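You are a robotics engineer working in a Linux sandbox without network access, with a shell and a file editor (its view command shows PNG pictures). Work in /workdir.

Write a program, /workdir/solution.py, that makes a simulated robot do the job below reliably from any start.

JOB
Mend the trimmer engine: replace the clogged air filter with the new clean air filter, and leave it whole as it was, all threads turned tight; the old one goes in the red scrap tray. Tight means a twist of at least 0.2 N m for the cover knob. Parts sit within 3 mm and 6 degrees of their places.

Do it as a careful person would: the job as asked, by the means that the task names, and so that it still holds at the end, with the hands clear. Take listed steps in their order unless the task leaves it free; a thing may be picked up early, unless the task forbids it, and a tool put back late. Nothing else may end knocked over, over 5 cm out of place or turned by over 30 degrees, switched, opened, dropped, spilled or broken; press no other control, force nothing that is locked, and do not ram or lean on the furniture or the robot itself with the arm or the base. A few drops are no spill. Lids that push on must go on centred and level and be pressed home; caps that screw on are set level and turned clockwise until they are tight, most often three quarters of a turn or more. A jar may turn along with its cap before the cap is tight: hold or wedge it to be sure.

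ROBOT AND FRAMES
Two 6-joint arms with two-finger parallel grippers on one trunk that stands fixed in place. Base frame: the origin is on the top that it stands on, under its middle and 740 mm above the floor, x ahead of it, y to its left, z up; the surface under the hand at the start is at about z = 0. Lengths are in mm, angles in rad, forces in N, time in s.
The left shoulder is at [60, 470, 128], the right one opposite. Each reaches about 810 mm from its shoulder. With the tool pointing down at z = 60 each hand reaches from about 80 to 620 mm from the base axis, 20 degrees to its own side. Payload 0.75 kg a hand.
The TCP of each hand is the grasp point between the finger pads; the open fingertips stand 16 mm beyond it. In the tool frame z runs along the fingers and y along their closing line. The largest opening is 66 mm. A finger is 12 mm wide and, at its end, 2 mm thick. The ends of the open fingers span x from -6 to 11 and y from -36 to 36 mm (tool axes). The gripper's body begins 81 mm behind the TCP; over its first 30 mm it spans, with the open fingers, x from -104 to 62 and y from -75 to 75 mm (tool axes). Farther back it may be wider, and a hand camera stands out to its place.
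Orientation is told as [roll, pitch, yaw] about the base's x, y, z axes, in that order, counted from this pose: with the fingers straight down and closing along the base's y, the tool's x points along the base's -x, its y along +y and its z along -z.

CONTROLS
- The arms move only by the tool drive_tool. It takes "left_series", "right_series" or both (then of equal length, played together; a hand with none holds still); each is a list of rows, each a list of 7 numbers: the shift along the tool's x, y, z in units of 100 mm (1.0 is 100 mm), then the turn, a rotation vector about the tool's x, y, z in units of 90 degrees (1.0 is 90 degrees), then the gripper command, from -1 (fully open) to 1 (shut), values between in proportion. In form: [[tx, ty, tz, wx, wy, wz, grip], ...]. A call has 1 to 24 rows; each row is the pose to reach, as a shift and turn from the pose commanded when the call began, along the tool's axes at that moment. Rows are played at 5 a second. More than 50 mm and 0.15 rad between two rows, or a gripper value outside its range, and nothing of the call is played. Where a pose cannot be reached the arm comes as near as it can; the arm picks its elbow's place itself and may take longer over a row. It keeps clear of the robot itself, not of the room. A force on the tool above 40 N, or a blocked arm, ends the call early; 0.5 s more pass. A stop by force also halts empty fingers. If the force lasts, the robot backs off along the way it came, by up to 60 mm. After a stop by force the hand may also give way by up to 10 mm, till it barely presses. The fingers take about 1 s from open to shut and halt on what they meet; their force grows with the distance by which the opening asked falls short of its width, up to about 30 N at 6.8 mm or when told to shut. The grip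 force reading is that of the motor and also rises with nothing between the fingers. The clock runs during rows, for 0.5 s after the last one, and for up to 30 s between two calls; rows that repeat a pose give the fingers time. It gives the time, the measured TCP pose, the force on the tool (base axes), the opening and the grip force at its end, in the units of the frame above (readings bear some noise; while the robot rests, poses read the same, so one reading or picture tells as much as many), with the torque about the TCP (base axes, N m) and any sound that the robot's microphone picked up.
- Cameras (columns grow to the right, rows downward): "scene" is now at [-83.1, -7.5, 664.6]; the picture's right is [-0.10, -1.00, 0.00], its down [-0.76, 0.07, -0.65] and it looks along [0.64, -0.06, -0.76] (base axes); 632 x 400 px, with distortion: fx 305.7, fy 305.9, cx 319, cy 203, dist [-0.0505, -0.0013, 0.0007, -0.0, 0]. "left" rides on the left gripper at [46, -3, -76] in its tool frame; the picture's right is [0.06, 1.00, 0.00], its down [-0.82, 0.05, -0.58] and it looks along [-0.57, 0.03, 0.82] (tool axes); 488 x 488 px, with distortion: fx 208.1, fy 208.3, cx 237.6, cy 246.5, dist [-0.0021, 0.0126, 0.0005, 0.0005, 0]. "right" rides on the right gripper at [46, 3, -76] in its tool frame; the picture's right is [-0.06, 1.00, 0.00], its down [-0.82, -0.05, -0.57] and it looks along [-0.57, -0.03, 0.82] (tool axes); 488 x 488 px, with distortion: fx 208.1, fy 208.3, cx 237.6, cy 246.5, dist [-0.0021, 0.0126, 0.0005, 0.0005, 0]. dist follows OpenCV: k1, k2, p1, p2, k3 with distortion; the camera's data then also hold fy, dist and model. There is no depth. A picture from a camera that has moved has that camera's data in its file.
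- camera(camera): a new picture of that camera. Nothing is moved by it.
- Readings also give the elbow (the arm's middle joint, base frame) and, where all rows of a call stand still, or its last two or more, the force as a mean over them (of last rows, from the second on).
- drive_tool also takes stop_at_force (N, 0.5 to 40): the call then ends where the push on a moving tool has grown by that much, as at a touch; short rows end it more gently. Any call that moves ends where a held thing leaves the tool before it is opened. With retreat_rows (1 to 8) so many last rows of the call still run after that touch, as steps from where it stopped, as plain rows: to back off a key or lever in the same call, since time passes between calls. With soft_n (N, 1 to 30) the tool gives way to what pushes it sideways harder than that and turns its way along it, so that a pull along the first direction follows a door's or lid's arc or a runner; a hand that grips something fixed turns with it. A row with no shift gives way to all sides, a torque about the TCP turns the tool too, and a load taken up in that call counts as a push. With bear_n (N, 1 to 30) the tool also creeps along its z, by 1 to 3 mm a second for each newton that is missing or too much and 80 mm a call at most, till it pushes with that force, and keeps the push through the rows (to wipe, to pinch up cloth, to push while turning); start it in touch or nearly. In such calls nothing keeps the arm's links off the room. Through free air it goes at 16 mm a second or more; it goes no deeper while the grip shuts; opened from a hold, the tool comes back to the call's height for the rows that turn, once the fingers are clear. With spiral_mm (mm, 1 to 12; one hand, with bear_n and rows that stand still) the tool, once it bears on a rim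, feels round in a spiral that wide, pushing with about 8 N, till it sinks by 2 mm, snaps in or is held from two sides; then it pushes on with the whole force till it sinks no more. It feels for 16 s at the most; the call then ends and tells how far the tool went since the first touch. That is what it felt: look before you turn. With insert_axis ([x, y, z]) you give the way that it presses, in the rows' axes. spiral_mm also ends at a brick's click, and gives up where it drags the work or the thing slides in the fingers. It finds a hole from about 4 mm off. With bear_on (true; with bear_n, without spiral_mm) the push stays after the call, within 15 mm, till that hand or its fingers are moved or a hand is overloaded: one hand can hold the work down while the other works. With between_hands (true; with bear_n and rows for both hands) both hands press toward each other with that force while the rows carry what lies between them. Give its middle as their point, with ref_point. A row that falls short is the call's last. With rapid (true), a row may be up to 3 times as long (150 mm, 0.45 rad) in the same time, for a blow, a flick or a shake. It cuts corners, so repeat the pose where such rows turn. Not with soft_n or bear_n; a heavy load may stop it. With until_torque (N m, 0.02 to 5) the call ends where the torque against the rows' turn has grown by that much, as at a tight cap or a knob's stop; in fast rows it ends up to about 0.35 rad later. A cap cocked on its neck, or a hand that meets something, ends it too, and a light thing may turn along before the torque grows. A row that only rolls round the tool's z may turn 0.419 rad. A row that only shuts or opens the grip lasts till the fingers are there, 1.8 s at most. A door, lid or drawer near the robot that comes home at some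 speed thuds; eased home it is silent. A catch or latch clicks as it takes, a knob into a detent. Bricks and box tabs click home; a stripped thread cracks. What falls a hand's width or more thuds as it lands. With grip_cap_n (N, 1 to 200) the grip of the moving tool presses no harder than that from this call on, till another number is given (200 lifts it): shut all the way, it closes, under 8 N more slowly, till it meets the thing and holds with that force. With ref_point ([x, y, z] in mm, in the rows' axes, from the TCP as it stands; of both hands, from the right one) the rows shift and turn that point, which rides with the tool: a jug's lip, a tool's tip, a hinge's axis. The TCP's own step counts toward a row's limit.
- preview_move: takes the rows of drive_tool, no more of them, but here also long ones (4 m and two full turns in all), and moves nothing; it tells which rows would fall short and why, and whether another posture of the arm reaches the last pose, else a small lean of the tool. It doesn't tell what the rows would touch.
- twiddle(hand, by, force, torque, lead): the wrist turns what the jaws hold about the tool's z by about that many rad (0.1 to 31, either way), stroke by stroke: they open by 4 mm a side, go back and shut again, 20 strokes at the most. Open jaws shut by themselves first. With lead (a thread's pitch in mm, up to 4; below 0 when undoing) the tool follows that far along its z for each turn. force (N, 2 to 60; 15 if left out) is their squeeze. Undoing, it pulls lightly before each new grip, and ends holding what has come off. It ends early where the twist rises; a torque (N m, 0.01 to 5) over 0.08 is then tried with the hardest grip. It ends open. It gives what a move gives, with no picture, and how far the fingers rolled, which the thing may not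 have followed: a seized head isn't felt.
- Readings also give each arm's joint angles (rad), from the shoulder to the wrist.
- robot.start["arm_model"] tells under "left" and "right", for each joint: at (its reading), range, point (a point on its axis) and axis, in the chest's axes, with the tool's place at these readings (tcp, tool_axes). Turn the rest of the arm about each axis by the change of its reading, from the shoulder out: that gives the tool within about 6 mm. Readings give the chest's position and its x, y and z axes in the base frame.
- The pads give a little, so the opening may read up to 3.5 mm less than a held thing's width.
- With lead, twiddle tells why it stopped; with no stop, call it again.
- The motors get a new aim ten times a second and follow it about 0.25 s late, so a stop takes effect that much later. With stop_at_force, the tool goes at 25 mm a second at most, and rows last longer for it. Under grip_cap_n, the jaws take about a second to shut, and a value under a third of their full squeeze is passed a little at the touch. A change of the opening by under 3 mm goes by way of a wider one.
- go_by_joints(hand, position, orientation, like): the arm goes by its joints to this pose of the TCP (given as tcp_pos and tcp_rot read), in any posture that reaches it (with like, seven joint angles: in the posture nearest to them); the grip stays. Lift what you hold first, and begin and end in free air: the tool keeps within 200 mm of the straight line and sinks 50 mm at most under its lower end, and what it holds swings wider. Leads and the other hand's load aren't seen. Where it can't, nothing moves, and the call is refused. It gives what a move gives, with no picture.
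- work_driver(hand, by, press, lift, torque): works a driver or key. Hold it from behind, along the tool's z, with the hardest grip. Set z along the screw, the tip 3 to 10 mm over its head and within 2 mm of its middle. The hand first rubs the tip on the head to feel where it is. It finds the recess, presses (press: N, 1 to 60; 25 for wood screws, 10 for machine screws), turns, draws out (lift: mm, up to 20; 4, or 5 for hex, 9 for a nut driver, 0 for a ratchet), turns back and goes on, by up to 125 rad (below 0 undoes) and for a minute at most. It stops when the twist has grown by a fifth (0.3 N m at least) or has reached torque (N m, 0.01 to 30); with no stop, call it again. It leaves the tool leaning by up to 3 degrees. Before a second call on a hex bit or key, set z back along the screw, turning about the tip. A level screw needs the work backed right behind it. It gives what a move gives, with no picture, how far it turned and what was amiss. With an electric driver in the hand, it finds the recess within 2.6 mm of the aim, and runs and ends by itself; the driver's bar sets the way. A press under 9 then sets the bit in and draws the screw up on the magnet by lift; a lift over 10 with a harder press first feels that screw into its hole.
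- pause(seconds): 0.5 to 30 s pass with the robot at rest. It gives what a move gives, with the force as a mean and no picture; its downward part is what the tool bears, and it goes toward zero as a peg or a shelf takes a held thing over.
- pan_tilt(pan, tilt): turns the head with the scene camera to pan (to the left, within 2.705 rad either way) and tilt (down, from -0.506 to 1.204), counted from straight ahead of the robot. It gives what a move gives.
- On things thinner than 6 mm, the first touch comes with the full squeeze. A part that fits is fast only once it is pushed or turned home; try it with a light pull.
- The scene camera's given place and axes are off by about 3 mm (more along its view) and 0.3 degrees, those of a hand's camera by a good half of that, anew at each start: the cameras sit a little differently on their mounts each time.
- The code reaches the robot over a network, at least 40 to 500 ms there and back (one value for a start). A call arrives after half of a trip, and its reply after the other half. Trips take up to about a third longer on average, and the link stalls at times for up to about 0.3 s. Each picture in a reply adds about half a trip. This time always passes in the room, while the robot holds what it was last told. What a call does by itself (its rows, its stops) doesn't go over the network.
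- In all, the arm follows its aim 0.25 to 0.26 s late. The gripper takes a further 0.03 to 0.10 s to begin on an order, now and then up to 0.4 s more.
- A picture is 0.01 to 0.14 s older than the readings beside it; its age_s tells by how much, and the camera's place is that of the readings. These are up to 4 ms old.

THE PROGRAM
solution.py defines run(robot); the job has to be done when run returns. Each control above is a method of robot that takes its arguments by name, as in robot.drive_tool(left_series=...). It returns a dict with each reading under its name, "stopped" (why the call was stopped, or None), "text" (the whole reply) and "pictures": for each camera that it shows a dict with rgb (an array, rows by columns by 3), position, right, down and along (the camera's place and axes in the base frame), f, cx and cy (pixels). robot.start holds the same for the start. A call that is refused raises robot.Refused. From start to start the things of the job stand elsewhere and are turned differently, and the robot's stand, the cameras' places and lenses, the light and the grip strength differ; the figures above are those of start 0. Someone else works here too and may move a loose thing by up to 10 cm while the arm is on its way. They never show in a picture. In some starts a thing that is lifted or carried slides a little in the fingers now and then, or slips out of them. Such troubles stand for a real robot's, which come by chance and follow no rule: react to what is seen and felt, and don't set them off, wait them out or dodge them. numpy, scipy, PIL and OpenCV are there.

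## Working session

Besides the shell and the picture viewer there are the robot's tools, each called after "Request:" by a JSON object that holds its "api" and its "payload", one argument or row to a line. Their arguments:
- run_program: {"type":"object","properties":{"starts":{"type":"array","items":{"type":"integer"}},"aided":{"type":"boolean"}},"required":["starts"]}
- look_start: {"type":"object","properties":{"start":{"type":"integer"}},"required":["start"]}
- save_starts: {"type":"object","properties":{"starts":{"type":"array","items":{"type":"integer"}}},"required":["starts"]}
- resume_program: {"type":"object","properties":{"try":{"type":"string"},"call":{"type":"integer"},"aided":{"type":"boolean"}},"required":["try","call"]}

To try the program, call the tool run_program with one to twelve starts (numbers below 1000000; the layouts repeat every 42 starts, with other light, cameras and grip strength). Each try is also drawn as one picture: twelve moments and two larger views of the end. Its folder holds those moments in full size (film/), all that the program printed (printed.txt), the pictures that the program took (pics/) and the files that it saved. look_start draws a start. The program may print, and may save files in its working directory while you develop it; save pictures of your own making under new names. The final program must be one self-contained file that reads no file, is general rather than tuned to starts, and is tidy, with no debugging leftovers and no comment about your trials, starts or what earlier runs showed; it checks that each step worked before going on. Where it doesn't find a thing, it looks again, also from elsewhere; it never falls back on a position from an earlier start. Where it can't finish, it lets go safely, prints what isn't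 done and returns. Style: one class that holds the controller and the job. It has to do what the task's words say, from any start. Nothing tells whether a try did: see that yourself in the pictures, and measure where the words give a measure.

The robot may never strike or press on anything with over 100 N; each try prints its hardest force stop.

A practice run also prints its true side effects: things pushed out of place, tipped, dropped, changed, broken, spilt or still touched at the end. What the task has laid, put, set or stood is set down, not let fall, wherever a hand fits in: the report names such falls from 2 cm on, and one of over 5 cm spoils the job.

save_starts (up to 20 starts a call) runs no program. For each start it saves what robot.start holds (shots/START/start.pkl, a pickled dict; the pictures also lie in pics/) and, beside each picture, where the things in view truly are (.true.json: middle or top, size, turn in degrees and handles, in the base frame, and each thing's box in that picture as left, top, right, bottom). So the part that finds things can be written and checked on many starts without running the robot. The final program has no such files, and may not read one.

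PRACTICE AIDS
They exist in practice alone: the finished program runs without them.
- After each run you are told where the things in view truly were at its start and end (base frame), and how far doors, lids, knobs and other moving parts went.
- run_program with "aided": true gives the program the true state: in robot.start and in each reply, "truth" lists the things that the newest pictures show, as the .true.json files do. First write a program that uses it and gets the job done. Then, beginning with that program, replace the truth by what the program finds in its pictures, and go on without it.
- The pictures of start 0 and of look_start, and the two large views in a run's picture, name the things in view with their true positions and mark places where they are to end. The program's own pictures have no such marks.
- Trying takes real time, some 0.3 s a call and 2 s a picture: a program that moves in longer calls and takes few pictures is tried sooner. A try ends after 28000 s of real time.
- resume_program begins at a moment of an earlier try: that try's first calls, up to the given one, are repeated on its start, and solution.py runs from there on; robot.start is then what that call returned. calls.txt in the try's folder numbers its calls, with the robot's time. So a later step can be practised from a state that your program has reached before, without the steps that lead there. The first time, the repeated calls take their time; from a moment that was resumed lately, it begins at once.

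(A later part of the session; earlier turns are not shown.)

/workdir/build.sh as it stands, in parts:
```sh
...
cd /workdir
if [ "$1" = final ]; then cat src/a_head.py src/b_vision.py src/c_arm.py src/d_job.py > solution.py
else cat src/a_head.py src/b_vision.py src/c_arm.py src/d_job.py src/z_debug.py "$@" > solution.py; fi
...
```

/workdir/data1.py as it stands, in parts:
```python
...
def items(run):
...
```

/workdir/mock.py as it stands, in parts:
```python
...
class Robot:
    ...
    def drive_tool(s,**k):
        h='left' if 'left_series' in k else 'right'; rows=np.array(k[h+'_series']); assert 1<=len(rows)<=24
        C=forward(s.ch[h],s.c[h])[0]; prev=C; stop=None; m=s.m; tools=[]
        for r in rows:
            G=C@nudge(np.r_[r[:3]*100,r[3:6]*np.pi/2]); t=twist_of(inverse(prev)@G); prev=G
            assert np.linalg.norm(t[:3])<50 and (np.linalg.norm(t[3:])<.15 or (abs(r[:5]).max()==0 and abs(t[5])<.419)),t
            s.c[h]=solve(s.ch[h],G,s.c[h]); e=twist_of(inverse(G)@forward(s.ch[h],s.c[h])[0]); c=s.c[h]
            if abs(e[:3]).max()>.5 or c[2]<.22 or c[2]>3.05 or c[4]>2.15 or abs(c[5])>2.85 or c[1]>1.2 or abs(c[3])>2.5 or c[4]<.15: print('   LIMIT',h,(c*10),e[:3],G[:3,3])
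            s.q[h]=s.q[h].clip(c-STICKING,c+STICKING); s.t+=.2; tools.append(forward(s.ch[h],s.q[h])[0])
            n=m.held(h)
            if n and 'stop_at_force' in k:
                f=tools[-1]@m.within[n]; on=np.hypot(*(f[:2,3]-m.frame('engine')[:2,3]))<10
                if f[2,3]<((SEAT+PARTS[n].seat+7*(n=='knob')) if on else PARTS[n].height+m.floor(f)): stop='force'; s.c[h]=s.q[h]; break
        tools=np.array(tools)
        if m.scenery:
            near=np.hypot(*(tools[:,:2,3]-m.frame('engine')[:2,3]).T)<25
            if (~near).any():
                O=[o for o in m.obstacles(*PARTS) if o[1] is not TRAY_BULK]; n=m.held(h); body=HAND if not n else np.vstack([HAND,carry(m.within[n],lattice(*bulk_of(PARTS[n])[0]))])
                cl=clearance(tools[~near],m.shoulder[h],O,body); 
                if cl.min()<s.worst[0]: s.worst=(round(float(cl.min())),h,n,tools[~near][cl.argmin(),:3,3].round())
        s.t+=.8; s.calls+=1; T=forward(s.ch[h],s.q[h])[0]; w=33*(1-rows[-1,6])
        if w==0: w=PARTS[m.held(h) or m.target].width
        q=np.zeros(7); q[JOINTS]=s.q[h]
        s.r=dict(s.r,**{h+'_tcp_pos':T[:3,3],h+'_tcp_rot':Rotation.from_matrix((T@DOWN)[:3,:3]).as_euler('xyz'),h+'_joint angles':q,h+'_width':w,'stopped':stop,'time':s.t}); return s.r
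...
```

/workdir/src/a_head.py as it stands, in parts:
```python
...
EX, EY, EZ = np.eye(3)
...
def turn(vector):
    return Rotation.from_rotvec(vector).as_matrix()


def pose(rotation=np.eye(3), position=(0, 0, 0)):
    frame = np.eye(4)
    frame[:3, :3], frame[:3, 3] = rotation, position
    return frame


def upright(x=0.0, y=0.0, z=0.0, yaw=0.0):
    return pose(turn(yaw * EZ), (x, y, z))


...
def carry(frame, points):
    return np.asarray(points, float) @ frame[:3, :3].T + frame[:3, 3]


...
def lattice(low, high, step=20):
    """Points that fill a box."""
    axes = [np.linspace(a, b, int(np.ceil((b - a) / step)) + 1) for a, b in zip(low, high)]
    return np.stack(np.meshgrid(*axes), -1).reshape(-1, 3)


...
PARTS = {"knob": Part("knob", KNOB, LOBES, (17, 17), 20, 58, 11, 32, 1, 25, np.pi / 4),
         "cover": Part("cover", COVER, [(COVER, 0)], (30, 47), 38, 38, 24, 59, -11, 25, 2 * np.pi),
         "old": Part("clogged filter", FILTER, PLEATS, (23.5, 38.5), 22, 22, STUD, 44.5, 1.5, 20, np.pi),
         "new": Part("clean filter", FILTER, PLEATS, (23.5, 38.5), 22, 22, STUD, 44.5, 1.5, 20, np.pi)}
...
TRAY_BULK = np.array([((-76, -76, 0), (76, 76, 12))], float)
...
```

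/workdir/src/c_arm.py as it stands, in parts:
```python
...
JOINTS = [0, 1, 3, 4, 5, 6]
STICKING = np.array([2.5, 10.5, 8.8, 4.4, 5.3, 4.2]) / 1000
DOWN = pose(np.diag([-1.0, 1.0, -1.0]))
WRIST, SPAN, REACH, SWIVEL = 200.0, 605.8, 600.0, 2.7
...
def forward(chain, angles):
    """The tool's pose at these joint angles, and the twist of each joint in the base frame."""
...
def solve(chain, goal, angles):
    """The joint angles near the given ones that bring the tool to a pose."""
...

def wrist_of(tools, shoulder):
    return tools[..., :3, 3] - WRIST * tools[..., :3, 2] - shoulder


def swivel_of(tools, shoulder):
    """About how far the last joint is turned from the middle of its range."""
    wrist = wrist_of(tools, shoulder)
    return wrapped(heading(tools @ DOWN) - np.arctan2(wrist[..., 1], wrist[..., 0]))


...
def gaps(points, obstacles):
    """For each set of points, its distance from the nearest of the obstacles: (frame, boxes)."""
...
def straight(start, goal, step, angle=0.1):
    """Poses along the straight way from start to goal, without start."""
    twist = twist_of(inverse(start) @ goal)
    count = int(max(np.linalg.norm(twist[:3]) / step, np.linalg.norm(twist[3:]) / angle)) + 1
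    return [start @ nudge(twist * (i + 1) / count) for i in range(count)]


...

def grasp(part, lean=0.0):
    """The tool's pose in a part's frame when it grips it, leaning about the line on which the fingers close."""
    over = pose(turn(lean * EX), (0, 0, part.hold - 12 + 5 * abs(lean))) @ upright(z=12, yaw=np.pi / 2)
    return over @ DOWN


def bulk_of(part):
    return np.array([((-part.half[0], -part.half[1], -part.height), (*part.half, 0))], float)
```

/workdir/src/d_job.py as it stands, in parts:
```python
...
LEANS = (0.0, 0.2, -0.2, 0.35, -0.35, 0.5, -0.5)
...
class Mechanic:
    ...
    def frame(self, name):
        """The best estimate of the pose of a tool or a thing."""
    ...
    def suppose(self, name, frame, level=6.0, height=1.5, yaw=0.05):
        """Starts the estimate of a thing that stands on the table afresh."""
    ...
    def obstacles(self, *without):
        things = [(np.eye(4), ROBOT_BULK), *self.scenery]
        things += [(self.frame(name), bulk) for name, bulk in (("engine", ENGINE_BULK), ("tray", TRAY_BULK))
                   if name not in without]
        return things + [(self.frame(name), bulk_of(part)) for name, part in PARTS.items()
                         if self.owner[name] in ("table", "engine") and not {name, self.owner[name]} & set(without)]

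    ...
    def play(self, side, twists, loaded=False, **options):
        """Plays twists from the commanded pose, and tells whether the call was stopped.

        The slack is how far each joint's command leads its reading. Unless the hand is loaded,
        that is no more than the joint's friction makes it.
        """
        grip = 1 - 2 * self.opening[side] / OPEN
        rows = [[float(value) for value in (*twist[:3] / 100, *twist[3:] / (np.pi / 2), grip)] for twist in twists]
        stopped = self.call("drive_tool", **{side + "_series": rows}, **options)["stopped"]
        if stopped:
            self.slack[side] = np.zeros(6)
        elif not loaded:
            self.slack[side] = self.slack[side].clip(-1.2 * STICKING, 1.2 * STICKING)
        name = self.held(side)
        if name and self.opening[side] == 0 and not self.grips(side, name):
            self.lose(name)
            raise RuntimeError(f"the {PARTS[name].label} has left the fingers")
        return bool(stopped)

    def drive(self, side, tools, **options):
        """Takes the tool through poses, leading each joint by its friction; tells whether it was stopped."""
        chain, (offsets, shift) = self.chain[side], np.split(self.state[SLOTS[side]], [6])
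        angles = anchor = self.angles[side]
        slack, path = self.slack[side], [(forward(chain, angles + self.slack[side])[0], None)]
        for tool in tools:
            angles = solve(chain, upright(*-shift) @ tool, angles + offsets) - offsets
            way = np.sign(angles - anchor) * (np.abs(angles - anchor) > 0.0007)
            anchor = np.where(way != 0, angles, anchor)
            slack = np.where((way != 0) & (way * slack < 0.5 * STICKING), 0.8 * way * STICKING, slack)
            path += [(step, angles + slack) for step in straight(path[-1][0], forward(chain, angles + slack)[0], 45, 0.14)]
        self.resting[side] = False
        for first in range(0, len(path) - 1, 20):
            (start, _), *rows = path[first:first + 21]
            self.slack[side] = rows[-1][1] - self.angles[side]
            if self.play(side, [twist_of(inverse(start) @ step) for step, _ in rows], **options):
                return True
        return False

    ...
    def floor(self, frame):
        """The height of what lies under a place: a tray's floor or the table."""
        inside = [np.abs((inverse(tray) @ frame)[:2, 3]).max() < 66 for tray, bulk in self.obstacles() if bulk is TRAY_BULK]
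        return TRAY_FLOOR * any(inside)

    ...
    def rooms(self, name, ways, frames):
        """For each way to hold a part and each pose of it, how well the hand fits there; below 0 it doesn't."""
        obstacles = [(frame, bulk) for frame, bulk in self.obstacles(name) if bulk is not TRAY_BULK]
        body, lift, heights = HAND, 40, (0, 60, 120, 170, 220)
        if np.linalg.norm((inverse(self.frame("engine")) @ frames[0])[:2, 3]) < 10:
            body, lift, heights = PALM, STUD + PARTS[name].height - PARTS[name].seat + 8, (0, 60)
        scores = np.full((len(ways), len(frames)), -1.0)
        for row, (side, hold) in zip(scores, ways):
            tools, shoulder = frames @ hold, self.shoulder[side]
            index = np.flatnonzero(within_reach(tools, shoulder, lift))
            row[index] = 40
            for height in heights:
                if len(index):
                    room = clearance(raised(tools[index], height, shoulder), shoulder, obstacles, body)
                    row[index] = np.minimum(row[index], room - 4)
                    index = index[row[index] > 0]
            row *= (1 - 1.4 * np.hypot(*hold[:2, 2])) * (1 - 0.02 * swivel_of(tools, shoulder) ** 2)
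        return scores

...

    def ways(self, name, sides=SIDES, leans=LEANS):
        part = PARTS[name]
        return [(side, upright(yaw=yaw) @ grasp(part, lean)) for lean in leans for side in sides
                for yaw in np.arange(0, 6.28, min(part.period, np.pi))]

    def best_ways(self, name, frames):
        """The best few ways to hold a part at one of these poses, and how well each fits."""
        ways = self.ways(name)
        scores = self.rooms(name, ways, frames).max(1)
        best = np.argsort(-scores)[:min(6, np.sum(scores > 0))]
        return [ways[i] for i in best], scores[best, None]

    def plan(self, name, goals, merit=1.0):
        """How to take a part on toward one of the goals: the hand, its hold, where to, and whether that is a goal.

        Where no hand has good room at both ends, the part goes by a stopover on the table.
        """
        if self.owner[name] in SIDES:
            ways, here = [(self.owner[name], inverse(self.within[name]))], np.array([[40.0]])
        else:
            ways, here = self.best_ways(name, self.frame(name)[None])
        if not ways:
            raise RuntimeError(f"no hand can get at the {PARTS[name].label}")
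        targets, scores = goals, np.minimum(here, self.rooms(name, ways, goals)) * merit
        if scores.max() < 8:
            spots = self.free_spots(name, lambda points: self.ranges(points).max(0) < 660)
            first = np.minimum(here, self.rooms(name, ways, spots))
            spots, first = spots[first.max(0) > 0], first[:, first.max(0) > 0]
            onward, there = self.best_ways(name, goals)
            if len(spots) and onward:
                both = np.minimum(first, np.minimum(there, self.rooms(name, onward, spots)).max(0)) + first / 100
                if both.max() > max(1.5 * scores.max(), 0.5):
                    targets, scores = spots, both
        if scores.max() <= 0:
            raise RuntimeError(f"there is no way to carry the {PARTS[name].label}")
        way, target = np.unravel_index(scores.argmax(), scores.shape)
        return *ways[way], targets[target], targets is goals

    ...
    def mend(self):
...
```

View /workdir/v/a.png

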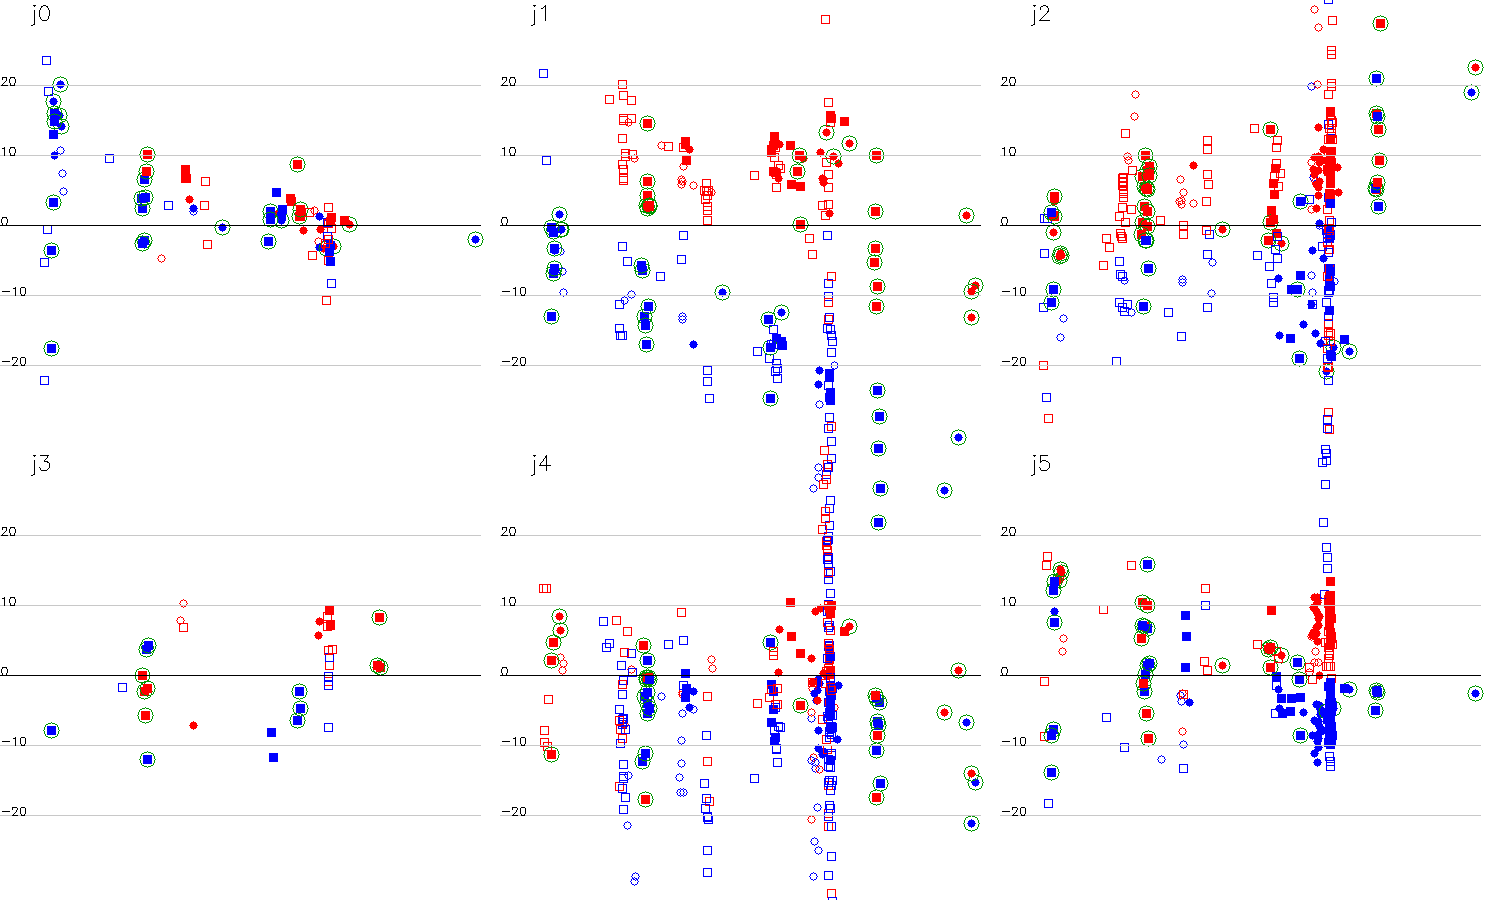

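```bash
cd /workdir && cp -r src src_017 && python3 - <<'EOF'
import re
p='src/c_arm.py'; s=open(p).read()
s=s.replace('''STICKING = np.array([2.5, 10.5, 8.8, 4.4, 5.3, 4.2]) / 1000
''','')
s=s.replace('''def wrist_of(''','''def friction(chain, tool):
    """The middle and the half width of the band in which each joint's command may lead it before it moves."""
    reach = np.linalg.norm(tool[:2, 3] - chain.points[1, :2])
    return (np.array([0, 6.9 - 0.03 * reach, -2, 0, 0, 0]) / 1000,
            np.array([2.3, 3 + 0.026 * reach, 10, 4.2, 5, 4.2]) / 1000)


def wrist_of(''',1)
i=s.index('def grasp('); j=s.index('def bulk_of')
s=s[:i]+'''def grasp(part, lean=0.0, roll=0.0, shift=0.0):
    """The tool's pose in a part's frame when it grips it.

    The tool leans about the line on which the fingers close, rolls across that line, and is shifted along the part.
    """
    height = part.hold - 12 + 5 * abs(lean) + 0.3 * part.width * abs(roll)
    return pose(turn(roll * EY) @ turn(lean * EX), (0, shift, height)) @ upright(z=12, yaw=np.pi / 2) @ DOWN


'''+s[j:]
open(p,'w').write(s)

p='src/d_job.py'; s=open(p).read()
def sub(a,b,new):
    global s
    i=s.index(a); j=s.index(b,i); s=s[:i]+new+s[j:]
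s=s.replace('''            self.slack[side] = self.slack[side].clip(-1.2 * STICKING, 1.2 * STICKING)
''','''            middle, half = friction(self.chain[side], self.frame(side))
            self.slack[side] = self.slack[side].clip(middle - 1.2 * half, middle + 1.2 * half)
''')
sub('        angles = anchor = self.angles[side]','        self.resting[side] = False','''        angles = anchor = self.angles[side]
        middle, half = friction(chain, self.frame(side))
        lead, path = (self.slack[side] - middle) / half, [(forward(chain, angles + self.slack[side])[0], None)]
        for tool in tools:
            angles = solve(chain, upright(*-shift) @ tool, angles + offsets) - offsets
            way = np.sign(angles - anchor) * (np.abs(angles - anchor) > 0.0007)
            anchor = np.where(way != 0, angles, anchor)
            lead = np.where((way != 0) & (way * lead < 0.5), 0.85 * way, lead)
            middle, half = friction(chain, tool)
            command = angles + middle + lead * half
            path += [(step, command) for step in straight(path[-1][0], forward(chain, command)[0], 45, 0.14)]
''')
sub('    def ways(self','    def best_ways','''    def ways(self, name, leans=LEANS, rolls=(0,), shifts=(0,)):
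        """Ways to hold a part: the hand, and the tool's pose in the part's frame."""
        part = PARTS[name]
        return [(side, upright(yaw=yaw) @ grasp(part, *style)) for style in product(leans, rolls, shifts)
                for side in SIDES for yaw in np.arange(0, 6.28, min(part.period, np.pi))]

''')
sub('    def best_ways','    def plan(','''    def best_ways(self, name, frames):
        """The best few ways to hold a part at one of these poses, and how well each fits."""
        ways = self.ways(name)
        scores = self.rooms(name, ways, frames).max(1)
        if scores.max() < 2 and len(frames) == 1 and self.owner[name] == "table":
            end = PARTS[name].half[1] - 17
            ways = self.ways(name, (*LEANS, 0.7, -0.7), (0, 0.2, -0.2, 0.35, -0.35), {0, end, -end})
            scores = self.rooms(name, ways, frames).max(1)
        best = np.argsort(-scores)[:min(6, np.sum(scores > 0))]
        return [ways[i] for i in best], scores[best, None]

''')
s=s.replace('''            row *= (1 - 1.4 * np.hypot(*hold[:2, 2])) * (1 - 0.02 * swivel_of(tools, shoulder) ** 2)
''','''            row *= np.exp(-2 * np.hypot(3 * hold[0, 2], hold[1, 2]) - 0.02 * swivel_of(tools, shoulder) ** 2)
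''')
open(p,'w').write(s)
EOF
sed -i 's/s.q\[h\]=s.q\[h\].clip(c-STICKING,c+STICKING)/mi,ha=friction(s.ch[h],G); s.q[h]=s.q[h].clip(c-mi-.85*ha,c-mi+.85*ha)/' mock.py
cat > mc.py <<'EOF'
# Monte Carlo: after each set_down / for the clean filter, shove the part and see whether the planner still has a way
exec(open('mock.py').read().split("if __name__")[0])
rng=np.random.default_rng(0); stats={}
class MC(Mock):
    def shove(s,name):
        keep=s.frame(name); out=[]
        for k in range(12):
            a=rng.uniform(0,6.28); d=rng.uniform(40,100); f=upright(d*np.cos(a),d*np.sin(a))@keep
            pts=carry(f,lattice(*bulk_of(PARTS[name])[0],10))
            if gaps(pts[None],[o for o in s.obstacles(name) if o[1] is not TRAY_BULK])[0]<10 or f[0,3]<40: continue
            s.suppose(name,f); w,sc=s.best_ways(name,f[None]); out.append('X' if not w else 'r' if abs(w[0][1][0,2])>.05 else 's' if np.hypot(*w[0][1][:2,3])>12 else 'l' if abs(w[0][1][1,2])>.05 else '.')
        s.suppose(name,keep); s.notes.append(''.join(out)); stats[name]=stats.get(name,'')+''.join(out)
    def set_down(s,name,spot):
        super().set_down(name,spot)
        if not s.floor(spot): s.shove(name)
    def fit(s,name):
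        if name=='new': s.shove(name)
    def start_knob(s): pass
for n in map(int,sys.argv[1:]):
    m=MC(n); m.mend(); print(n,*m.notes,flush=True)
for k,v in stats.items(): print(k,{c:v.count(c) for c in set(v)})
EOF
(time python3 mc.py $(seq 0 20)) > /tmp/a.txt 2>&1 & (python3 mc.py $(seq 21 41) > /tmp/b.txt 2>&1); wait; cat /tmp/a.txt /tmp/b.txt | cut -c1-220
```

```text
0 kL>450,150 ..lrr......r cL>250,250 lsl....ll. oL0.20>130,110(3s) l.....l. oR>259,-286 ....l....
1 kL>430,190 rlr.llll.. cL>490,370 ........ oL>130,-110(6s) l.l....l oR>354,-212 .l..s
2 kL>290,230 l.lr.r... cL>490,130 lll.r..r.... oL>350,-30 .rsss oR>251,-228 .....
3 kL>390,230 .....r..rr.. cL>450,150(2s) ....r...... oL>130,-110(3s) .rr..r..r.. oR>311,-262 ...l....
4 kL>470,230 ...r....... cL>190,250 .llll..l.... oL>110,110(6s) .l..ll. oR>340,-250 ....l.l...l.
5 kL>250,250 ..r.r..rl.. cL>390,190 ..l...l oR0.20>324,-268 .......
6 kL>390,190 ...rr....... cL>230,250 ..l.l....l.. oR0.20>278,-266 ...........
7 kL>470,150 .rr...r...r. cL>210,250 ..l...l...l oL0.20>110,150 l.l.l..r.l oR0.20>248,-259 ...........
8 kL>370,210 ......r..... cL>450,150 ....l..l.. oL>130,-110(2s) .l..r....ll oR>283,-227 .r...r.l...
9 kL>430,170 .......... cL>410,290 ....... oL0.20>90,-130 l...l.. oR>200,-215 .llrlll
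10 kL>410,190 .l.llr...r. cL>490,130 .ll.l.l.ll oL0.20>90,-150 ..rr...... oR0.20>269,-266 ..rsll...lr.
11 kL>370,230 ..r...r...rr cL>430,170(2s) .l..rr.. oL>130,-110 r..l.....r oR>331,-236 .rll.......
12 kL>470,270 ..........rr cL>490,370 .......... oL>150,-70(6s) s..ll..lr.. oR>213,-195 l.r.llr..l.
13 kL>450,230 .r.r..r..... cL>490,310 ........ oL>110,-110(2s) rr....... oR>287,-257 ...........
14 kL>190,250 rlrr........ cL>390,-10 ll.l.. cR>330,-210 r.....l.ll oL>390,-10 ll.l..r. oR>205,-291 .l...r....
15 kL>410,190 .l..l..l..l cL>490,130 l..l.l..ll oL>130,-90(5s) r.ll.... oR>326,-237 ...Xlrlr.r
Traceback (most recent call last):
  File "/workdir/mc.py", line 20, in <module>
    m=MC(n); m.mend(); print(n,*m.notes,flush=True)
             ~~~~~~^^
  File "<string>", line 1400, in mend
  File "<string>", line 1388, in <lambda>
  File "<string>", line 1213, in lay_aside
IndexError: too many indices for array: array is 1-dimensional, but 3 were indexed

real	2m39.366s
user	2m37.942s
sys	0m1.385s
21 kL>430,170 r..r....... cL>250,290 .ss...... oL0.20>430,10 lsslllll.lr oR0.20>315,-233 l........
22 kL>410,190 ..r..r.l.l.. cL>490,130 l.l..lll.l oL0.20>90,-150(2s) rlrrlll.r oR0.20>221,-227 .l.s......
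23 kL>210,250 .....rr..... cL>450,150 .l......l..l oL>410,30 llrllrl.ll oR0.20>318,-243 ........
24 kL>370,210 ..l.l..l.. cL>450,150(2s) .......... oL>390,50 ll.r.r. oR0.20>228,-178 l.l.l.r.l..
25 kL>370,210 .......... cL>450,150 ....l.ll. oR0.20>215,-233 lrlrs
26 kL>430,170 ............ cL>450,270 ........ oR>199,-314 ..l.l......l
27 kL>330,210 l......r... cL>430,170 .......... oL>390,50 rlXlsrr oR0.20>200,-244 .ll.......l.
28 kL>390,210 ll.......l cL>470,150 .l..l.. oL>70,150 rrl.lr oL0.48>206,-181 ...l........
29 kL>410,190 .......... cL>490,130 lll.l.ll.l oL>390,10(2s) .ll..ll.lll oR>272,-299 .......r...
30 kL>390,210 ..r.r....... cL>450,150 .lr...ll. oL>390,-10(2s) ..l.l oR>274,-265 ......
31 kL>430,170 ............ cR>370,-230 ...r....ll oR>266,-345 llrrr.
Traceback (most recent call last):
  File "/workdir/mc.py", line 20, in <module>
    m=MC(n); m.mend(); print(n,*m.notes,flush=True)
             ~~~~~~^^
  File "<string>", line 1400, in mend
  File "<string>", line 1388, in <lambda>
  File "<string>", line 1213, in lay_aside
IndexError: too many indices for array: array is 1-dimensional, but 3 were indexed
```

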